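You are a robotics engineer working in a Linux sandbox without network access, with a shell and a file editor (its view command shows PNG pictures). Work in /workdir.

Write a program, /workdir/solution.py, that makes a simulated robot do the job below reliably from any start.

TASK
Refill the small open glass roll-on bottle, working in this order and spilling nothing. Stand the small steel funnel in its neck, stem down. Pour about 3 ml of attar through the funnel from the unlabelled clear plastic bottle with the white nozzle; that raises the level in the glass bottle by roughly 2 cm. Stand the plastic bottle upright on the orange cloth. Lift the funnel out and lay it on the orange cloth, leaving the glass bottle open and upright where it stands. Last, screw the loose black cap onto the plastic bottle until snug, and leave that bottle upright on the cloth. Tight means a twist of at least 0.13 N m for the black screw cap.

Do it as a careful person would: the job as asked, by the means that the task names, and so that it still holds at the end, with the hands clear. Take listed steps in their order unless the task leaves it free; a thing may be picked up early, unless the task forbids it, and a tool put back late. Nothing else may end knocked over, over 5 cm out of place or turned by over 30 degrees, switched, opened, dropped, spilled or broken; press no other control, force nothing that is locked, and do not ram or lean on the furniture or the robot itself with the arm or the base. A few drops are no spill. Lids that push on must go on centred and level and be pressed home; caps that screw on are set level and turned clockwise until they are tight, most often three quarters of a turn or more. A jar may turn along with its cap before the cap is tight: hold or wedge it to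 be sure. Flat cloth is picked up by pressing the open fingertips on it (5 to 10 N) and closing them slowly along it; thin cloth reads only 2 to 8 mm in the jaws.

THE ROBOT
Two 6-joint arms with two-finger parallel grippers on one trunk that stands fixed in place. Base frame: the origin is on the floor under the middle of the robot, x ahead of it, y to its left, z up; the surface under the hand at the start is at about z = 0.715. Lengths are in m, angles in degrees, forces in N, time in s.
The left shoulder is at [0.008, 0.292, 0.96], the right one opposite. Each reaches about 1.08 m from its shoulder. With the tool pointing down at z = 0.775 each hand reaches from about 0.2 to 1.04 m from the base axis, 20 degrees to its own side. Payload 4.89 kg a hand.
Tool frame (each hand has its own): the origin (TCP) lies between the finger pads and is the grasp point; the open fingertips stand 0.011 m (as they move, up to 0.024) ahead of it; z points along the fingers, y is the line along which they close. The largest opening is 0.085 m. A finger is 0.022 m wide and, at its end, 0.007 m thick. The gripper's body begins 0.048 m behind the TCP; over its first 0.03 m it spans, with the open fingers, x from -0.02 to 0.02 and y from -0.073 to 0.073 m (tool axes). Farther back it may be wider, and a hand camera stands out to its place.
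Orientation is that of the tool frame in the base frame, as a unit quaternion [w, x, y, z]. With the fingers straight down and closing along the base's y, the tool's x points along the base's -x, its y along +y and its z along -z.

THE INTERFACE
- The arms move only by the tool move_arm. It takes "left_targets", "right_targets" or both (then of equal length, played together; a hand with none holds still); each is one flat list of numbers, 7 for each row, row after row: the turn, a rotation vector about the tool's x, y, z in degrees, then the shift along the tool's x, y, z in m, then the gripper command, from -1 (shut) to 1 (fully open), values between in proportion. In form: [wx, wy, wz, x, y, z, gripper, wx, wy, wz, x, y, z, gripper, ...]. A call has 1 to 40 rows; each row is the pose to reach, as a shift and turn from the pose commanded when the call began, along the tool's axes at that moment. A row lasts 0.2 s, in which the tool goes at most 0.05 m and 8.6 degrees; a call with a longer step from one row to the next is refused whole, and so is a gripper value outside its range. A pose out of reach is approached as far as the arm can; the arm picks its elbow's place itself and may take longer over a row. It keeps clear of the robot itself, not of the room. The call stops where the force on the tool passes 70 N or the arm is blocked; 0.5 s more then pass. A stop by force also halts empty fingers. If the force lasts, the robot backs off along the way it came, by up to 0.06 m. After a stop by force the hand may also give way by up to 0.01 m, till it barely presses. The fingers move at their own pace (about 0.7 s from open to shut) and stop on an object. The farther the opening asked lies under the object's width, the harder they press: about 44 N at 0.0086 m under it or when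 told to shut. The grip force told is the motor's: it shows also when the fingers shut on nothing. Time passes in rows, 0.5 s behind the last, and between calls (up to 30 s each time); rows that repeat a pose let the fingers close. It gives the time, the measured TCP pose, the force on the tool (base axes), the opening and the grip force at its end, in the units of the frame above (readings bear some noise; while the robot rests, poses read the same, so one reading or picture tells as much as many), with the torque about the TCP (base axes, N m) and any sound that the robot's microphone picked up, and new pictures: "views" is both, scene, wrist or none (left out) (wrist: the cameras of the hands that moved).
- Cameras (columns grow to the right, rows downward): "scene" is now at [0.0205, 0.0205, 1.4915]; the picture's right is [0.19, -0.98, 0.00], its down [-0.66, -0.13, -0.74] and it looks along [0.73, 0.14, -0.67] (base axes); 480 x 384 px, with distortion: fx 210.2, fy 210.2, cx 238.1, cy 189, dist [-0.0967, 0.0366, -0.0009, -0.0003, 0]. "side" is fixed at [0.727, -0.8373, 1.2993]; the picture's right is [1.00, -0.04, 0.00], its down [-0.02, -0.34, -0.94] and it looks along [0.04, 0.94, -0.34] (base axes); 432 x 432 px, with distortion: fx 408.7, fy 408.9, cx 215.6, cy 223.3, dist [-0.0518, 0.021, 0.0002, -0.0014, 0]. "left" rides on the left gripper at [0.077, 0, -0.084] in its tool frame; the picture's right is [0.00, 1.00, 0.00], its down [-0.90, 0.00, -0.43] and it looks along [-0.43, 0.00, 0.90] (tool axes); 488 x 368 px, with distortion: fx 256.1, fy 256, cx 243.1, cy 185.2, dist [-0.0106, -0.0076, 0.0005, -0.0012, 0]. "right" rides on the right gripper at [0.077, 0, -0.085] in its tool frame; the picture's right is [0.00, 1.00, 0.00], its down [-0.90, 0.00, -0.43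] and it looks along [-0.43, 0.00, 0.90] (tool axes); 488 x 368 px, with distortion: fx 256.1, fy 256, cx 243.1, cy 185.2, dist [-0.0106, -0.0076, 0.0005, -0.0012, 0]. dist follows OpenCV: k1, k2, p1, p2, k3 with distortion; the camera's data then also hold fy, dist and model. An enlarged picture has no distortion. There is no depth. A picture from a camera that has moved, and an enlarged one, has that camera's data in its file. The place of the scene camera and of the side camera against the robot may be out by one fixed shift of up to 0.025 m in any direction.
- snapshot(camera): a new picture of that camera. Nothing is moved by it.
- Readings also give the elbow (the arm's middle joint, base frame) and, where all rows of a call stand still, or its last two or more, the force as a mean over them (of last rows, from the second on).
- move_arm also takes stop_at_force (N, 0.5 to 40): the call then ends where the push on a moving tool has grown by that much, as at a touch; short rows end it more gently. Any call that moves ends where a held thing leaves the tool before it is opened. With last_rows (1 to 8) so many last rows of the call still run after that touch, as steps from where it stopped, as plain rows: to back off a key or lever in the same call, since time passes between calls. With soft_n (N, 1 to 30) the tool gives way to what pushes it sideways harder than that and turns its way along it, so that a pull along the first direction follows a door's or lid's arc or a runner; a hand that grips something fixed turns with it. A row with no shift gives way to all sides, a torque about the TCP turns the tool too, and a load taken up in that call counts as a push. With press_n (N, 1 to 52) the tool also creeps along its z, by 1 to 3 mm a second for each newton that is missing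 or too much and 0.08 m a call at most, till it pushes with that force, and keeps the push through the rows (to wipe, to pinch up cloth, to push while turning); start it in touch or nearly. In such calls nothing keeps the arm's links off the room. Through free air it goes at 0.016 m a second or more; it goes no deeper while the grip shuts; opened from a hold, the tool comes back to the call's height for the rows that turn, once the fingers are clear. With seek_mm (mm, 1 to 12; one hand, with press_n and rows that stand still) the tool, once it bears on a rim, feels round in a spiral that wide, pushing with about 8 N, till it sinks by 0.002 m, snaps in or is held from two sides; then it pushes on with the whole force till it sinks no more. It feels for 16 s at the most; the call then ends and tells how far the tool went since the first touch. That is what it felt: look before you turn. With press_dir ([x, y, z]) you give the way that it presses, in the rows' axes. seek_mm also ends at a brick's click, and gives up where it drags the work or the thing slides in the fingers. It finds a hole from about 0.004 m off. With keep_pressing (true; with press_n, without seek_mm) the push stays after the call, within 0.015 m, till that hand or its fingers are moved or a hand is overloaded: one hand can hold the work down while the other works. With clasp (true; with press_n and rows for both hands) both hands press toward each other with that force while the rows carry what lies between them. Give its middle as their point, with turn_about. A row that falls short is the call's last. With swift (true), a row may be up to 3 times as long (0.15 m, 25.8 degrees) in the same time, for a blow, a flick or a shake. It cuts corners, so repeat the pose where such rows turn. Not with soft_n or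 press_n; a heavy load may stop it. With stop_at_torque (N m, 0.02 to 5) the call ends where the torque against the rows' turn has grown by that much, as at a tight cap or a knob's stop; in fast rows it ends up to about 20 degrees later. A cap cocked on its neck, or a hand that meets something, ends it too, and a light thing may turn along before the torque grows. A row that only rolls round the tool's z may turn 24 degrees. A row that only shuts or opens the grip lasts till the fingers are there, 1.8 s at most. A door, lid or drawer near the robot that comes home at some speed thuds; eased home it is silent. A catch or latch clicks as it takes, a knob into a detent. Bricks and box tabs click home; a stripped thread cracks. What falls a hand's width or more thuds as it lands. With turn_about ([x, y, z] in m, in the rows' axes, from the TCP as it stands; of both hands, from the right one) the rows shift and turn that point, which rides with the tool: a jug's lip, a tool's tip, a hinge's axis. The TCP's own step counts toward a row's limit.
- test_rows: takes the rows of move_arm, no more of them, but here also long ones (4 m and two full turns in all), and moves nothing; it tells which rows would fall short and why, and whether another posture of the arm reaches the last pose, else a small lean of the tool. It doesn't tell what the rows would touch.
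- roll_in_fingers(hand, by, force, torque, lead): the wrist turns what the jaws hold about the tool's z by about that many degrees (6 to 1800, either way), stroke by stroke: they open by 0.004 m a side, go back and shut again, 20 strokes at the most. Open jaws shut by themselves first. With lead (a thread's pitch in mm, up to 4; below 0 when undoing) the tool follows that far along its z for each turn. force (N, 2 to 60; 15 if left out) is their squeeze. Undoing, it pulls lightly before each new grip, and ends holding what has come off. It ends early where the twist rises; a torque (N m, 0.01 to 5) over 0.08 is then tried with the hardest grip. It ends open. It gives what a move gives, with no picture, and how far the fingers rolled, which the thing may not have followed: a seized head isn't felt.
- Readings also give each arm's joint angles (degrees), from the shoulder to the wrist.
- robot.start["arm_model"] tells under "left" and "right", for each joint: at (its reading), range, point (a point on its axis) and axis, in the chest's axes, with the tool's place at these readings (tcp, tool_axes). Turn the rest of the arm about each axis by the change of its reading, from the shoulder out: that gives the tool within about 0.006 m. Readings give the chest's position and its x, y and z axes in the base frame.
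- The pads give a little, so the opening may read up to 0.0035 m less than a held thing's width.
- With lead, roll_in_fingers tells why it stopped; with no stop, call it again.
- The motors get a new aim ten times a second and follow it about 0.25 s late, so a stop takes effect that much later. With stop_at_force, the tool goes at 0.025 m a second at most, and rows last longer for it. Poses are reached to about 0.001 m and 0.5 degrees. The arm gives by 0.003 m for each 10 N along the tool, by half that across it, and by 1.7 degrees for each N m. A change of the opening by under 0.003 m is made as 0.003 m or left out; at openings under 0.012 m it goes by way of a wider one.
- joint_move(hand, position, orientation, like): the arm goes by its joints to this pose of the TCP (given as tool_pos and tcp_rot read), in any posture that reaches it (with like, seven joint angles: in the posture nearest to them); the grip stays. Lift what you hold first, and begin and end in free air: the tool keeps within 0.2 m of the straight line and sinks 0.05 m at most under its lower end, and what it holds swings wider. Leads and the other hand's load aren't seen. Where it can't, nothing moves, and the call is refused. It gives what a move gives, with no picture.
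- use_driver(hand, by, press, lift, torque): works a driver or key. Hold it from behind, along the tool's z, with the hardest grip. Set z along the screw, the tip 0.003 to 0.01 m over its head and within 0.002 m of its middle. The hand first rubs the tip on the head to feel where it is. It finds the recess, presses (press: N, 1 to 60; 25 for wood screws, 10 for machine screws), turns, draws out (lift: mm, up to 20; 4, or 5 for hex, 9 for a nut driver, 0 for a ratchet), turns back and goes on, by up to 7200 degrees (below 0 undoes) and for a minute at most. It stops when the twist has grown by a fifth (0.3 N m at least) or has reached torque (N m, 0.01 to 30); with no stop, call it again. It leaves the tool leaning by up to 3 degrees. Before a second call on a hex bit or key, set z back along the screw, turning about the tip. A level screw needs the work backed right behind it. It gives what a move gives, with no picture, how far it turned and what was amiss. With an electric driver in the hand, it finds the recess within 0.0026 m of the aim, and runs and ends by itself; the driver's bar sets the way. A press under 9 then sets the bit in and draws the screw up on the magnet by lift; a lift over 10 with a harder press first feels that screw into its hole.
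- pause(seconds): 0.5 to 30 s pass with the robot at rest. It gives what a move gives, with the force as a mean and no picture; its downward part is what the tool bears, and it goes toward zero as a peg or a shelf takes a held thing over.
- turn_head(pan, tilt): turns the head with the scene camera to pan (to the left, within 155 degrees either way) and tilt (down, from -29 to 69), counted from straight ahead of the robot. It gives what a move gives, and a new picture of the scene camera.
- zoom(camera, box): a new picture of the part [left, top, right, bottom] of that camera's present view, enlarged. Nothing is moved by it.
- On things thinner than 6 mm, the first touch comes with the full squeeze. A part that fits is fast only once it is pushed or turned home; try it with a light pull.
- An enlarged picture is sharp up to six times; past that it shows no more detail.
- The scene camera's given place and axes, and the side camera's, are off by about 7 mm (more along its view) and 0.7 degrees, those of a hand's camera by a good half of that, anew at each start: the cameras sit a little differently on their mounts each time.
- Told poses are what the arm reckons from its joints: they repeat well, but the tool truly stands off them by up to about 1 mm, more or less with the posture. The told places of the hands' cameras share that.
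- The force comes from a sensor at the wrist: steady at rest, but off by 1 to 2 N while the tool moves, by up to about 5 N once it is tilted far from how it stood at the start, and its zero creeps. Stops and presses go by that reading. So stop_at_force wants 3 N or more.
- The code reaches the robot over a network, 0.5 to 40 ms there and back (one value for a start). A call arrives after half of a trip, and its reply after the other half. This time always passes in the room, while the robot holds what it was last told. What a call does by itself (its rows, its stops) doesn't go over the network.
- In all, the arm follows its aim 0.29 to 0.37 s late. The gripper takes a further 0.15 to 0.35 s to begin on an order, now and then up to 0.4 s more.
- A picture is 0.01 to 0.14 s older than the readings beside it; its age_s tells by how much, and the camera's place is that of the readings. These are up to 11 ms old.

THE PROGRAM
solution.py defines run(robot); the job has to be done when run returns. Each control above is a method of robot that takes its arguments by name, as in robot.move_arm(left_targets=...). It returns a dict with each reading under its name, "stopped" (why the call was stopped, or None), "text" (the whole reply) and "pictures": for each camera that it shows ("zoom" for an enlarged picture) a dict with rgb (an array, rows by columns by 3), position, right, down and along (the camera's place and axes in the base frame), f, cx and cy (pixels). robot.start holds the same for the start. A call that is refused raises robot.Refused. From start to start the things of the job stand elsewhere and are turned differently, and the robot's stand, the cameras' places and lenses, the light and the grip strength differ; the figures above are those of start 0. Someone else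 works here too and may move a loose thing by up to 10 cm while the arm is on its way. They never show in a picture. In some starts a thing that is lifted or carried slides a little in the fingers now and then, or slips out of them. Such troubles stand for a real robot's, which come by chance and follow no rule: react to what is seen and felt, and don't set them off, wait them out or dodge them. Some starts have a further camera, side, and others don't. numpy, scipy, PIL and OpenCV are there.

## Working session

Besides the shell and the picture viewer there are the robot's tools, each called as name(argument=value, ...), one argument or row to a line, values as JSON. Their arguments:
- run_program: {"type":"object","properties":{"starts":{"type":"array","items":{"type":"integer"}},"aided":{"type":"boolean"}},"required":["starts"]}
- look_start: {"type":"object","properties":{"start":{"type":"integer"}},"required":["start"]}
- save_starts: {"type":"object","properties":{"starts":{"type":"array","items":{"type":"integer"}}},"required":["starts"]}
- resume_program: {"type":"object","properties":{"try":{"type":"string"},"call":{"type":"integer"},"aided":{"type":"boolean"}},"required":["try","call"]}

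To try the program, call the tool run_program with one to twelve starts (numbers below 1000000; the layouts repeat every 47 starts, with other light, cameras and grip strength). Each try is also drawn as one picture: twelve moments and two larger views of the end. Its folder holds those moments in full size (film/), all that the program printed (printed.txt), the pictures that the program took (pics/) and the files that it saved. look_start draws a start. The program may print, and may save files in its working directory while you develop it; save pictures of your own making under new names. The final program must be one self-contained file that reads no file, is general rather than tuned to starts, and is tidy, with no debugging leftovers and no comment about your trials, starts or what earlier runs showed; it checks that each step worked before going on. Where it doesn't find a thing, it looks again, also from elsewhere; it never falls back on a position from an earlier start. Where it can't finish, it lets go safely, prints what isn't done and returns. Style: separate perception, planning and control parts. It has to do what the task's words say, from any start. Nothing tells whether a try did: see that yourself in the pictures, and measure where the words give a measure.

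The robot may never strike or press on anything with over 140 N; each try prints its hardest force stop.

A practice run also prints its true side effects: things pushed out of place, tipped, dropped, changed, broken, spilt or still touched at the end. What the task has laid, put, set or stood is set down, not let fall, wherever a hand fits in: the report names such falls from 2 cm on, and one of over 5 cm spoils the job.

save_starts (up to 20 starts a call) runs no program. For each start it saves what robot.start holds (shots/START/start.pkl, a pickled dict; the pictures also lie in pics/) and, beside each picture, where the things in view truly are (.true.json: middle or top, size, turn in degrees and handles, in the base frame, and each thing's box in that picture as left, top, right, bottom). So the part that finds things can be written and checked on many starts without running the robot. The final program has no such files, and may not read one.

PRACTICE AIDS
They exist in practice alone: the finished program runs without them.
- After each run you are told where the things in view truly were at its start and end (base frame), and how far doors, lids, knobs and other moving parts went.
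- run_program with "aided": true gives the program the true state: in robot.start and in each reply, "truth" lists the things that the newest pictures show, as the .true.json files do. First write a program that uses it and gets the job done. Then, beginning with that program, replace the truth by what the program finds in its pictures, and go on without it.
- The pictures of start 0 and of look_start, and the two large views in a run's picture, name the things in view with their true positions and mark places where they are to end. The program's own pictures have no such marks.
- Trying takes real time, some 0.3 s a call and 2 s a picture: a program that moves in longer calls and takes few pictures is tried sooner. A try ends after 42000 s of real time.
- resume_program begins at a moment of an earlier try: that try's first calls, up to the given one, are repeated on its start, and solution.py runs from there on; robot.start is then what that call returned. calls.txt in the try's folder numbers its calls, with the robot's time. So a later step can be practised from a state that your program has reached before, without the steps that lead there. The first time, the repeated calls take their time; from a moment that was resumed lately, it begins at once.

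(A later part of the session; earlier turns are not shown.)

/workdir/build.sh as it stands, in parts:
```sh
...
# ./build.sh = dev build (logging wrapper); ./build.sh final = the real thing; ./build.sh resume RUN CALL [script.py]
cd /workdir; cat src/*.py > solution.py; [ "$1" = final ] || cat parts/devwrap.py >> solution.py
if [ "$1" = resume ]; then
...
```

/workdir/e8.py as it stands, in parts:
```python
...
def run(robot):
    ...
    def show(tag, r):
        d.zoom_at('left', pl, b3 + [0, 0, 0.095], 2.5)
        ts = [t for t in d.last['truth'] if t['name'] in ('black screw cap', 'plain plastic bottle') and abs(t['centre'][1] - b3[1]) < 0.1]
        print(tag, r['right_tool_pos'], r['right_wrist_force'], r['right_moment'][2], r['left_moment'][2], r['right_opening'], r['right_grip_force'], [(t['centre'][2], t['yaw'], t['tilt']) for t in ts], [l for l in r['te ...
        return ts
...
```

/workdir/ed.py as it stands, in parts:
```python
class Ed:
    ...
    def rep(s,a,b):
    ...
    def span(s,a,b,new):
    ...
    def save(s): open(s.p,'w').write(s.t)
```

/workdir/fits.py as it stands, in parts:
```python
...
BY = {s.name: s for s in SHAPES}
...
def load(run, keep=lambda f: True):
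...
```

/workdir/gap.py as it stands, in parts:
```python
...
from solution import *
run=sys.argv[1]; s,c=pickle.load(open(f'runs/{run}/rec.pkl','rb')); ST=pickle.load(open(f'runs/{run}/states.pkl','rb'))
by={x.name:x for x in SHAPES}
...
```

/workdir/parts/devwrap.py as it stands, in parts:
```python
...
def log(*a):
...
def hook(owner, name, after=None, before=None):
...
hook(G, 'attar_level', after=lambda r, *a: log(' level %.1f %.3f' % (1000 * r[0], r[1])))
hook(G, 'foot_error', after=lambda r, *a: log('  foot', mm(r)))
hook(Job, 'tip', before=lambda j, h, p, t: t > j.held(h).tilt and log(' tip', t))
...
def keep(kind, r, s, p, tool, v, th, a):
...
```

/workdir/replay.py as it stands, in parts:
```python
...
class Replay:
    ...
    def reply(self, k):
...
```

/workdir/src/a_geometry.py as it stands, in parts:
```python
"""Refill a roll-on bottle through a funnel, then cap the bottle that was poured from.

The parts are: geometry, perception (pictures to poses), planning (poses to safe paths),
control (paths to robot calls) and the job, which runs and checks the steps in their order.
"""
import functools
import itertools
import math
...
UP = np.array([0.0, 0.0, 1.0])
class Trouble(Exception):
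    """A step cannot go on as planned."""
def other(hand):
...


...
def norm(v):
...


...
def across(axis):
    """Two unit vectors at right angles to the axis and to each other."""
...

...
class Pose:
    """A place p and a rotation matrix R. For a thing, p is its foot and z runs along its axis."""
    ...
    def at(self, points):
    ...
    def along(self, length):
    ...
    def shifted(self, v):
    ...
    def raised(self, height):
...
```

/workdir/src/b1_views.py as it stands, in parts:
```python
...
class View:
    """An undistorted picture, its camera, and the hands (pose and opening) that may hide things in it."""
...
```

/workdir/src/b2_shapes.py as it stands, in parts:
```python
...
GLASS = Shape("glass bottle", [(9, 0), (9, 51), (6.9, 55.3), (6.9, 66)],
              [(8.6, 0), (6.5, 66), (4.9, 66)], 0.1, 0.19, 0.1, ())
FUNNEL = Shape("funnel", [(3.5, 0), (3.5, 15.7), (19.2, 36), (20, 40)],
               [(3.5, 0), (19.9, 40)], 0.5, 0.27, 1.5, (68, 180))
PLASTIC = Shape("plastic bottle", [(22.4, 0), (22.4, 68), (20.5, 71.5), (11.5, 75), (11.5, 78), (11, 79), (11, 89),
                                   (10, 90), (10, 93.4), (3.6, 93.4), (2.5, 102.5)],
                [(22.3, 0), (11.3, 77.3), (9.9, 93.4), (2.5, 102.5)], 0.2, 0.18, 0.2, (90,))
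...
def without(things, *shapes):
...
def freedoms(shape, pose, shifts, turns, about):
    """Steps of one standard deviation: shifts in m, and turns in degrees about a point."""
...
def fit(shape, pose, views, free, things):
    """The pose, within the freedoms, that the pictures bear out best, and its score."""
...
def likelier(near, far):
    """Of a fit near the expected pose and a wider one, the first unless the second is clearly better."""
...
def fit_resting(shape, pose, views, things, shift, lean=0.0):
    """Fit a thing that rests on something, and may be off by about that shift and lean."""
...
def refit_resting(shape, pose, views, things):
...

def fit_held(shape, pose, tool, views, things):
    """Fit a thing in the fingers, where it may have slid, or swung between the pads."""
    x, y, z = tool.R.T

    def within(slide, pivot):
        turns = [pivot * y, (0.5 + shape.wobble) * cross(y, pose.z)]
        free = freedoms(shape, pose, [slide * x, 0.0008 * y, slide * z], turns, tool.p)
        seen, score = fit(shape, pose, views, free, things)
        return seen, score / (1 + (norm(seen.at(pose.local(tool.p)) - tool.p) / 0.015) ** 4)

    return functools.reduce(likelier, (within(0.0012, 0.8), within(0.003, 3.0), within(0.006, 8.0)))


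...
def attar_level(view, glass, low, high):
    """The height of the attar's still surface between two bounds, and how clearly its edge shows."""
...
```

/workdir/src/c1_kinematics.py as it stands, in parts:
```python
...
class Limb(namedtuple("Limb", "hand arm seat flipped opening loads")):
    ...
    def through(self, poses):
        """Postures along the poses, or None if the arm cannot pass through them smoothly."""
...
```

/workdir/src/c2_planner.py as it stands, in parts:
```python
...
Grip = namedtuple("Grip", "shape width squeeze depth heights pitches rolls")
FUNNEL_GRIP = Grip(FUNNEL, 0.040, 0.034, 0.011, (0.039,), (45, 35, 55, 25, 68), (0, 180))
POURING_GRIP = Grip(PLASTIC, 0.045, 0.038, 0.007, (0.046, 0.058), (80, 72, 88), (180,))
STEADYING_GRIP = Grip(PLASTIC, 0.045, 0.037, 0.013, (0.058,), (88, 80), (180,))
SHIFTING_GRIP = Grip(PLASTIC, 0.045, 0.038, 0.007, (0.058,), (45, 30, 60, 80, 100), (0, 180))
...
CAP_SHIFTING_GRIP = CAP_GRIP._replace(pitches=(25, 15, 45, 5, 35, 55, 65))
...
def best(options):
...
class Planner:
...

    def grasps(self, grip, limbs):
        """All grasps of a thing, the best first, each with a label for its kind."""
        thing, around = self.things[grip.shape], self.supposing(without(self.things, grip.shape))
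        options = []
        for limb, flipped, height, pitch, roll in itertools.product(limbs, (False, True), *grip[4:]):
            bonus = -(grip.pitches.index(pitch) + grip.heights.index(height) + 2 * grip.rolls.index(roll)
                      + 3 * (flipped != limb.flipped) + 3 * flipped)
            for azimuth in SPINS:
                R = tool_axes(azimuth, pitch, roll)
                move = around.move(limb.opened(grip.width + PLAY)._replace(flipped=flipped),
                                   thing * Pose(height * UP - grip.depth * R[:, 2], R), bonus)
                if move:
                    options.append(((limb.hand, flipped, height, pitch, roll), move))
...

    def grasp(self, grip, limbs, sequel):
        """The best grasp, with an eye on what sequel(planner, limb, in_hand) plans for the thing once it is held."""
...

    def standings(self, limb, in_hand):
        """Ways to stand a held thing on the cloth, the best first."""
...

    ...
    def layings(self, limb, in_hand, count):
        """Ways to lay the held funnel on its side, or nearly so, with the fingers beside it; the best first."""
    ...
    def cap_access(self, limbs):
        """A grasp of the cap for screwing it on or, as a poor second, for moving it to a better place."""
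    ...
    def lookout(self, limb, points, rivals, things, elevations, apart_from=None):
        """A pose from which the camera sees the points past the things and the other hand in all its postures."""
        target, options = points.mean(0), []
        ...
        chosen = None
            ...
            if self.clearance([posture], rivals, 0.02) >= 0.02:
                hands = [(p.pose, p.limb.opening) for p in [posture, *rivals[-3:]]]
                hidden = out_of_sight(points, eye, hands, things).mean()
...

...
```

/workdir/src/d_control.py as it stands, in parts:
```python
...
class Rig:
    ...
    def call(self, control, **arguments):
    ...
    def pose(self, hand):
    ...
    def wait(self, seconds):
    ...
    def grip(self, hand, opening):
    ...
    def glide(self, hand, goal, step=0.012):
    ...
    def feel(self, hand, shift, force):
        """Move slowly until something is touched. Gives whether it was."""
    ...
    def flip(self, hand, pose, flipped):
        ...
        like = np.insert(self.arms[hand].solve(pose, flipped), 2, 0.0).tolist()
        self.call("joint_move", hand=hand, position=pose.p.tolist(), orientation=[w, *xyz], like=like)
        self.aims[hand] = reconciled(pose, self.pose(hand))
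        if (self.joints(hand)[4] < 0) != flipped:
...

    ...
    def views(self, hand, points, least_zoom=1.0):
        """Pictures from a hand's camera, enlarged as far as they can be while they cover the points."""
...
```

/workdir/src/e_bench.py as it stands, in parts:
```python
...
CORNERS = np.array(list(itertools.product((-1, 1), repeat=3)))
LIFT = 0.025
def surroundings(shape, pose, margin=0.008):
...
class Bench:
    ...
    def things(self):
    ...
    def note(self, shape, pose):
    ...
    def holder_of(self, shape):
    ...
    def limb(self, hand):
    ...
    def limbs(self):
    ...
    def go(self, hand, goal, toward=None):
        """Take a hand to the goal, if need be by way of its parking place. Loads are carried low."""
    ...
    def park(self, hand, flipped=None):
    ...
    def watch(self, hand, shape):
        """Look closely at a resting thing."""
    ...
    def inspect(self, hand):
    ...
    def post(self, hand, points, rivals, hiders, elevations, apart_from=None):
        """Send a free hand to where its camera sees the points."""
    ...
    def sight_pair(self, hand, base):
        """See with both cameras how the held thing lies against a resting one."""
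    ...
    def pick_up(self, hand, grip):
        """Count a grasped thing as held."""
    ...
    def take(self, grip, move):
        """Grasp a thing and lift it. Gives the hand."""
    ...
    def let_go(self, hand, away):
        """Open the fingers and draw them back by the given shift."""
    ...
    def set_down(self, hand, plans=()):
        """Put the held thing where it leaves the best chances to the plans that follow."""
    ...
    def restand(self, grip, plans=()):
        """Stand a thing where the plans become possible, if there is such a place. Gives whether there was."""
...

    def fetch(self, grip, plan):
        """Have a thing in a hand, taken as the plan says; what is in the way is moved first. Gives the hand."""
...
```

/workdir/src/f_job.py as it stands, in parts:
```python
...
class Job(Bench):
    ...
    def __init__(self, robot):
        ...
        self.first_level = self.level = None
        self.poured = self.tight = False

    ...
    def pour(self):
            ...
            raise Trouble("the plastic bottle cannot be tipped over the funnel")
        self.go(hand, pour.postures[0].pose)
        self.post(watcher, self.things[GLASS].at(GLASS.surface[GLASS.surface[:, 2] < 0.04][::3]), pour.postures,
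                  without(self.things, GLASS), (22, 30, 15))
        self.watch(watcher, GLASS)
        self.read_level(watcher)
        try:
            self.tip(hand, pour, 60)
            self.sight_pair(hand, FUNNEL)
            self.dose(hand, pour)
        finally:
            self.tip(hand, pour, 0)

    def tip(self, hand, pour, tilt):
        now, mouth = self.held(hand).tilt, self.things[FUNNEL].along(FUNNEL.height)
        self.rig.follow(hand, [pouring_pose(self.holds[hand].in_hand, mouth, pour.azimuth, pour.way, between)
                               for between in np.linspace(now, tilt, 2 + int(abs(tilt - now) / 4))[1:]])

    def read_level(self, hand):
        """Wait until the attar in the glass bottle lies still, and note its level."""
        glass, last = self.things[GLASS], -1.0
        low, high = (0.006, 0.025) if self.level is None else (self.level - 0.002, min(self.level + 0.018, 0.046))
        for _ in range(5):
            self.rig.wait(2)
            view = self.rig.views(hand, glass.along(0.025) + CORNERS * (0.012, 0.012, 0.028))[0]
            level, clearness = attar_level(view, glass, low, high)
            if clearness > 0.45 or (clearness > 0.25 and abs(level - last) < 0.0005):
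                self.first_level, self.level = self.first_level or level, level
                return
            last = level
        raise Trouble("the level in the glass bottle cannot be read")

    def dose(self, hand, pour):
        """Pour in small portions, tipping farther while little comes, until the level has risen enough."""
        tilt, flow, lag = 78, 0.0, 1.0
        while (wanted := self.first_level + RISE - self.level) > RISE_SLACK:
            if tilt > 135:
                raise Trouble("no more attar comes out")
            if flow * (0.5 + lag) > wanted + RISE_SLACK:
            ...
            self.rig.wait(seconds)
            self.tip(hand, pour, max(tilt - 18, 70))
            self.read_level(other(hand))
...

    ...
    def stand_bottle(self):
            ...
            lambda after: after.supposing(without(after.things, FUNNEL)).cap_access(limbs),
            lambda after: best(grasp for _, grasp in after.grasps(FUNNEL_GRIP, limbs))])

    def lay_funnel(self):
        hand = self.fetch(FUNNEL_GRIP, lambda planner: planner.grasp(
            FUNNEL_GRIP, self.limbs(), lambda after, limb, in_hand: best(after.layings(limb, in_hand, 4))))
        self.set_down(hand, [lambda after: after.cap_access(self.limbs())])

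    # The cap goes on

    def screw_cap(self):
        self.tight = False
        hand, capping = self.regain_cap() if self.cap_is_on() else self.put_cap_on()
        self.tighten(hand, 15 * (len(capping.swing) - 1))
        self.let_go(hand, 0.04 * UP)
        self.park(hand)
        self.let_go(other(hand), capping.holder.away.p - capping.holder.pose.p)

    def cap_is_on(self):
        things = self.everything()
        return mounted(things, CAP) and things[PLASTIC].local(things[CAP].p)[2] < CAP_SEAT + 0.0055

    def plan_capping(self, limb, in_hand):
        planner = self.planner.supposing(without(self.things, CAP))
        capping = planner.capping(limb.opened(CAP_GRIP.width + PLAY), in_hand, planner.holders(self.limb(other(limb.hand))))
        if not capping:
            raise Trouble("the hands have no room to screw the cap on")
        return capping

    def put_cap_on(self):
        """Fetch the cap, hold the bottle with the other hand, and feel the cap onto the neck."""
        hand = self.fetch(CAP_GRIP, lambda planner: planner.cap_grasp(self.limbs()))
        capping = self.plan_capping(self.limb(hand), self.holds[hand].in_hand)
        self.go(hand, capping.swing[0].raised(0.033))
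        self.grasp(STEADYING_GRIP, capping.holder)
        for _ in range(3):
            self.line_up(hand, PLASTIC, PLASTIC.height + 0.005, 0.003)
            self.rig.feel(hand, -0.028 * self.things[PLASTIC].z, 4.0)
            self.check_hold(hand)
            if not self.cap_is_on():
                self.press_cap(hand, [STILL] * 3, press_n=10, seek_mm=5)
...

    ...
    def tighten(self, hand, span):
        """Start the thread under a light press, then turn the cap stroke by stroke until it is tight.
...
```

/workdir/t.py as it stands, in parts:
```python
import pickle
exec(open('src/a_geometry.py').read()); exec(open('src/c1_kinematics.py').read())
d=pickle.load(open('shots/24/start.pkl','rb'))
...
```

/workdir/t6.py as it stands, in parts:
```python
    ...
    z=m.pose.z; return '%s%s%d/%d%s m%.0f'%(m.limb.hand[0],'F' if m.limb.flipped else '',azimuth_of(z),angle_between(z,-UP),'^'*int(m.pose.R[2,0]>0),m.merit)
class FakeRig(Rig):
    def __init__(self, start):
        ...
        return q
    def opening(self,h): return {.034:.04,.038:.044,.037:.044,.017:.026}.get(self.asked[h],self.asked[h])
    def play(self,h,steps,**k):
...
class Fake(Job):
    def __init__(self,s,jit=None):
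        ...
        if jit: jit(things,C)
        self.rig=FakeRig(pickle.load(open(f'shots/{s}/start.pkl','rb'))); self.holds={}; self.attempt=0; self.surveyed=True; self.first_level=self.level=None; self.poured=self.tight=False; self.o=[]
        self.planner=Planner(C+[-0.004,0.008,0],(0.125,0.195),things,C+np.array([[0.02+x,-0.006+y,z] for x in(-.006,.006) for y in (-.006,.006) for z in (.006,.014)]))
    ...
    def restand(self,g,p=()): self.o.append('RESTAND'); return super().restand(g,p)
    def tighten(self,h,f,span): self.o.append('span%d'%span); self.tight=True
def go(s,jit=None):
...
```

```bash
cd /workdir; python - <<'E'
from ed import Ed
Ed('d_control.py').rep('''        self.call("joint_move", hand=hand, position=pose.p.tolist(), orientation=[w, *xyz], like=like)
''','''        for _ in range(3):
            with contextlib.suppress(Trouble):
                self.call("joint_move", hand=hand, position=pose.p.tolist(), orientation=[w, *xyz], like=like)
                break
''').save()
Ed('a_geometry.py').rep('import functools\n','import contextlib\nimport functools\n').save()
Ed('b2_shapes.py').rep('''def fit_held(''','''def stirred(shape, pose, views, things):
    """Whether a standing thing has been lifted, tipped or shifted from its pose."""
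    turns, ends = 3.0 * np.array(across(pose.z)), [(0, 0, 0), (0, 0, shape.height)]
    free = freedoms(shape, pose, np.diag([0.0015, 0.0015, 0.003]), turns, pose.along(shape.height / 2))
    seen, score = likelier(fit_resting(shape, pose, views, things, 0.0008), fit(shape, pose, views, free, things))
    return score < 0.6 * shape.sure or np.linalg.norm(seen.at(ends) - pose.at(ends), axis=1).max() > 0.003


def fit_held(''').save()
e=Ed('c2_planner.py')
e.rep('''POURING_GRIP =''','''UNSEATING_GRIP = FUNNEL_GRIP._replace(rolls=(0,))
GLASS_GRIP = Grip(GLASS, 0.018, 0.012, 0.01, (0.04, 0.032), (75, 65, 82, 55), (180, 0))
POURING_GRIP =''')
e.rep('''    def grasps(self, grip, limbs):''','''    def grasps(self, grip, limbs, rivals=()):''')
e.rep('''thing * Pose(height * UP - grip.depth * R[:, 2], R), bonus)''','''thing * Pose(height * UP - grip.depth * R[:, 2], R), bonus, rivals)''')
e.rep('''    def standings(self''','''    def unseating(self, limbs):
        return self.grasp(UNSEATING_GRIP, limbs, lambda after, limb, in_hand: best(after.layings(limb, in_hand, 4)))

    def firm_unseating(self, limbs):
        """A grasp of the seated funnel, and one with which the other hand holds the glass bottle down."""
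        for _, move in self.grasps(UNSEATING_GRIP, limbs)[:30]:
            rivals = move.limb.through([move.pose, move.away])
            holders = self.grasps(GLASS_GRIP, [limb for limb in limbs if limb.hand != move.limb.hand], rivals)
            if holders:
                return move, holders[0][1]
        return None

    def standings(self''')
e.rep('''        """A pose from which the camera sees the points past the things and the other hand in all its postures."""''',
'''        """A pose that is clear of the other hand's postures, with a view of the points past the first two of them."""''')
e.rep("*rivals[-3:]]]","*rivals[:2]]]")
e.save()
e=Ed('e_bench.py')
e.span('    def fetch(self',None,'''    def reach(self, shape, plan):
        """The planned grasp of a thing; if there is none, what is in the way is moved first."""
        move = plan(self.planner)
        if not move and any(self.restand(shifting, [plan]) for shifting in (SHIFTING_GRIP, CAP_SHIFTING_GRIP)):
            move = plan(self.planner)
        if not move:
            raise Trouble(f"the {shape.name} cannot be reached")
        return move

    def fetch(self, grip, plan):
        """Have a thing in a hand, taken as the plan says. Gives the hand."""
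        return self.holder_of(grip.shape) or self.take(grip, self.reach(grip.shape, plan))
''').save()
e=Ed('f_job.py')
e.rep("self.poured = self.tight = False","self.poured = self.sticks = self.tight = False")
e.span('''        self.go(hand, pour.postures[0].pose)''','''    def tip(self''','''        self.go(hand, pour.postures[0].pose)
        tipped = pour.postures[3].pose * self.holds[hand].in_hand
        self.post(watcher, self.things[GLASS].at(GLASS.surface[GLASS.surface[:, 2] < 0.04][::3]),
                  pour.postures[3:] + pour.postures[:3], {**without(self.things, GLASS), PLASTIC: tipped}, (22, 30, 15))
        try:
            self.tip(hand, pour, 60)
            self.sight_pair(hand, FUNNEL)
            self.tip(hand, pour, 72)
            self.watch(watcher, GLASS)
            self.read_level(watcher)
            self.dose(hand, pour)
        finally:
            self.tip(hand, pour, 0)

''')
e.span('''    def read_level(self''','''    def dose(self''','''    def read_level(self, hand):
        """Wait until the attar in the glass bottle lies still, and note its level.

        The level is looked for just over the last one and, failing that, anywhere.
        """
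        glass, last = self.things[GLASS], -1.0
        for near in [True] * 3 * (self.level is not None) + [False] * 3:
            self.rig.wait(2)
            view = self.rig.views(hand, glass.along(0.025) + CORNERS * (0.012, 0.012, 0.028))[0]
            low, high = (self.level - 0.002, min(self.level + 0.018, 0.046)) if near else (0.006, 0.046)
            level, clearness = attar_level(view, glass, low, high)
            if clearness > 0.45 or (clearness > (0.22 if near else 0.33) and abs(level - last) < 0.0005):
                self.level = level
                if not near:
                    self.first_level = min(level, self.first_level or level)
                return
            last = level
        raise Trouble("the level in the glass bottle cannot be read")

''')
e.rep("max(tilt - 18, 70)","max(tilt - 18, 72)")
e.rep("self.grasps(FUNNEL_GRIP","self.grasps(UNSEATING_GRIP") if "self.grasps(FUNNEL_GRIP" in e.t else e.rep("after.grasps(FUNNEL_GRIP","after.grasps(UNSEATING_GRIP")
e.span('''    def lay_funnel(self''','''    # The cap goes on''','''    def lay_funnel(self):
        hand = self.holder_of(FUNNEL) or self.unseat_funnel()
        self.set_down(hand, [lambda after: after.cap_access(self.limbs())])

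    def unseat_funnel(self):
        """Take the funnel out of the neck. Once it has stuck there, the other hand holds the glass bottle down."""
        move, holder = (self.sticks and self.planner.firm_unseating(self.limbs())) or (None, None)
        move = move or self.reach(FUNNEL, lambda planner: planner.unseating(self.limbs()))
        hand = move.limb.hand
        if holder:
            self.park(hand, move.limb.flipped)
            self.grasp(GLASS_GRIP, holder)
        else:
            self.park(other(hand))
        self.grasp(UNSEATING_GRIP, move)
        self.draw_out(hand, watchful=not holder)
        self.pick_up(hand, UNSEATING_GRIP)
        self.inspect(hand)
        if holder:
            self.let_go(other(hand), holder.away.p - holder.pose.p)
        return hand

    def draw_out(self, hand, watchful):
        """Lift the grasped funnel in short stages; if the glass bottle stirs, set both back."""
        if watchful:
            self.watch(hand, GLASS)
        glass, funnel, seat = self.things[GLASS], self.things[FUNNEL], self.rig.pose(hand)
        for height in np.linspace(0, LIFT, 6)[1:]:
            self.rig.glide(hand, seat.shifted(height * glass.z), 0.003)
            self.note(FUNNEL, funnel.shifted(height * glass.z))
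            if watchful and stirred(GLASS, glass, self.rig.views(hand, surroundings(GLASS, glass)), self.things):
                self.sticks = True
                self.note(FUNNEL, funnel)
                self.rig.feel(hand, -height * glass.z, 3.0)
                raise Trouble("the glass bottle comes along with the funnel")

''')
e.save()
t=open('t6.py').read()
t=t.replace("{.034:.04,","{.012:.018,.034:.04,").replace("self.poured=self.tight=False","self.poured=self.tight=False; self.sticks=STICKS").replace("def tighten(self,h,f,span)","def tighten(self,h,span)").replace("class FakeRig","STICKS=len(sys.argv)>2\ndef stirred(*a): return False\nclass FakeRig")
open('t6.py','w').write(t)
t=open('parts/devwrap.py').read()
t=t.replace("hook(G, 'foot_error'","hook(G, 'stirred', after=lambda r, s, p, v, th: (keep('stir', (p, r), s, p, None, v, th, ()), r and log('STIRRED')))\nhook(G, 'foot_error'")
open('parts/devwrap.py','w').write(t)
E
./build.sh
export OMP_NUM_THREADS=1 OPENBLAS_NUM_THREADS=1
cat > t11.py <<'E'
from fits import *
for run in ('031_start2200','032_start2200','033_start2200'):
    R=Replay(run); s,c=pickle.load(open(f'runs/{run}/rec.pkl','rb')); ST=pickle.load(open(f'runs/{run}/states.pkl','rb')); out=[]
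    for k,(n,kw,r) in enumerate(c):
        if n!='zoom': continue
        st=ST[k]; th={BY[a]:Pose(*b) for a,b in st['planner'][2].items()}
        last=[x[2] for x in c[:k] if 'right_tool_pos' in x[2]] or [s]; w,*q=last[-1]['right_tcp_rot']; tool=Pose(last[-1]['right_tool_pos'],Rotation.from_quat([*q,w]).as_matrix())
        v=View(R.reply(k)['pictures']['zoom'],'right',Pose(*st['fixes']['right']),[(tool,.04)])
        th[FUNNEL]=th[FUNNEL].raised(tool.p[2]-.9413); g=th[GLASS]
        if not out and run[:3]=='031': g=G0=refit_resting(GLASS,g,[v],th)[0]
        T=[t for t in r['truth'] if t['name']=='roll-on bottle' and abs(t['centre'][1])<.1][0]
        out.append('%d/%d:%d'%(1000*T['centre'][2]-878+.5,T['tilt'],stirred(GLASS,G0,[v],th)))
    print(run,*out)
E
python t11.py; (python t6.py 'range(0,24)' x > t6a.txt & python t6.py 'range(24,47)' x > t6b.txt; wait); cat t6a.txt t6b.txt | awk -F'|' '{g=0; for(i=1;i<=NF;i++) if($i ~ /^G /) g=$i; split($1,a," "); printf "%s:%s%s; ", a[1], g, ($0 ~ /TROUBLE|CRASH|RESTAND/ ? " !" $NF : "")}'
```

```text
2064 solution.py
Still running in the background as job /tmp/bash_jobs.1000/9842ea5b5715 (pid 28420).Traceback (most recent call last):
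  File "/workdir/t11.py", line 9, in <module>
    th[FUNNEL]=th[FUNNEL].raised(tool.p[2]-.9413); g=th[GLASS]
               ~~^^^^^^^^
KeyError: <fits.Shape object at 0x7f101b632fd0>
```

```bash
cd /workdir; export OMP_NUM_THREADS=1 OPENBLAS_NUM_THREADS=1; sed -i "s/th\[FUNNEL\]=th\[FUNNEL\].raised(tool.p\[2\]-.9413)/th[FUNNEL]=tool*Pose(*st['holds']['right'][1])/" t11.py; python t11.py; wc -l t6a.txt t6b.txt; tail -2 t6a.txt | cut -c1-250
```

```text
031_start2200 0/1:0 1/7:1 1/7:1 1/6:1 1/6:1 1/6:1 1/7:1 1/4:1 0/0:1
032_start2200 1/6:1 1/6:1 1/6:1 3/5:1 6/5:1 9/4:1 12/4:1 14/3:1 16/3:0 19/3:0 23/2:1
033_start2200 0/0:1 0/0:1 0/0:0 0/0:1 0/0:1 0/0:1 0/0:1 0/0:1
  19 t6a.txt
  18 t6b.txt
  37 total
17 F r14/45 m32|P lF-30/80^ m16|put41|G l-90/55^ m-4|F r90/44 m15|put27|C r75/25^ m16|P lF-39/88^ m9|span45 rows 1172 27s
18 F r85/23^ m31|P lF-14/80^ m13|put45|F l-30/44 m24|put35|C l-75/14 m25|P rF40/88^ m9|span90 rows 1145 26s
```

```bash
cd /workdir; tail -1 /tmp/bash_jobs.1000/9842ea5b5715/stdout | fold -w 4000; echo; grep -h "TROUBLE\|CRASH\|RESTAND" t6a.txt t6b.txt | cut -c1-260
```

```text
0:0; 1:G l-105/55^ m-9; 2:0; 3:0; 4:G l-75/55^ m-5; 5:0; 6:G l-105/64^ m-5; 7:0; 8:0; 9:0; 10:0; 11:G l-105/75^ m-1; 12:0 !span75 rows 1285 34s; 13:0; 14:0; 15:0; 16:0; 17:G l-90/55^ m-4; 18:0; 19:0; 20:0; 21:0; 22:G l-105/55^ m-8; 23:0; 24:0; 25:0; 26:0 !span30 rows 1094 50s; 27:G l-105/64^ m-1; 28:0; 29:G l-105/64^ m-7; 30:0; 31:G l-105/75^ m-0; 32:0; 33:0; 34:0; 35:G lF-59/75^ m1; 36:0; 37:G l-105/55^ m-5; 38:G l-105/55^ m-5; 39:0; 40:0; 41:G l-105/75^ m-1; 42:0; 43:0 !span90 rows 1152 44s; 44:G l-90/65^ m-0; 45:0; 46:G l-105/64^ m-1; 
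12 F l-30/45 m32|P lF-30/80^ m15|put41|RESTAND|P r17/45 m45|put29|F l-15/45 m21|put26|C r29/45 m18|P lF-63/88^ m8|span75 rows 1285 34s
26 RESTAND|P l-14/45 m54|put38|F l-30/45 m31|P lF-11/80^ m16|put36|F r14/44 m27|put24|C r59/25 m13|P lF-42/88^ m12|span30 rows 1094 50s
43 F r14/45 m32|RESTAND|P l-14/29 m42|put27|P rF25/80^ m17|put52|F l-15/44 m27|put38|C l-75/14 m27|P rF29/88^ m13|span90 rows 1152 44s
```

```bash
cd /workdir && ls && wc -l src/*.py
```

```text
bak
build.sh
cal.pkl
collect.py
e1.py
e2.py
e3.py
e4.py
e5.py
e6.py
e7.py
e8.py
e9.py
ed.py
fits.py
full.py
gap.py
inhand.py
inject.sh
lev.py
lev2.py
lg.sh
mont.py
moves.py
neck.py
off.py
parts
pics
rect.py
rectify.py
refit.py
replay.py
runs
s2.py
sheet.py
shots
show.py
solution.py
src
start0
summ.py
t.py
t1.py
t10.py
t11.py
t2.py
t3.py
t4.py
t5.py
t6.py
t6a.txt
t6b.txt
t7.py
t8.py
t9.py
tune.py
tw.py
tw2.py
v
x1.py
x2.py
  148 src/a_geometry.py
  186 src/b1_views.py
  336 src/b2_shapes.py
  172 src/c1_kinematics.py
  291 src/c2_planner.py
  120 src/d_control.py
  330 src/e_bench.py
  345 src/f_job.py
 1928 total
```

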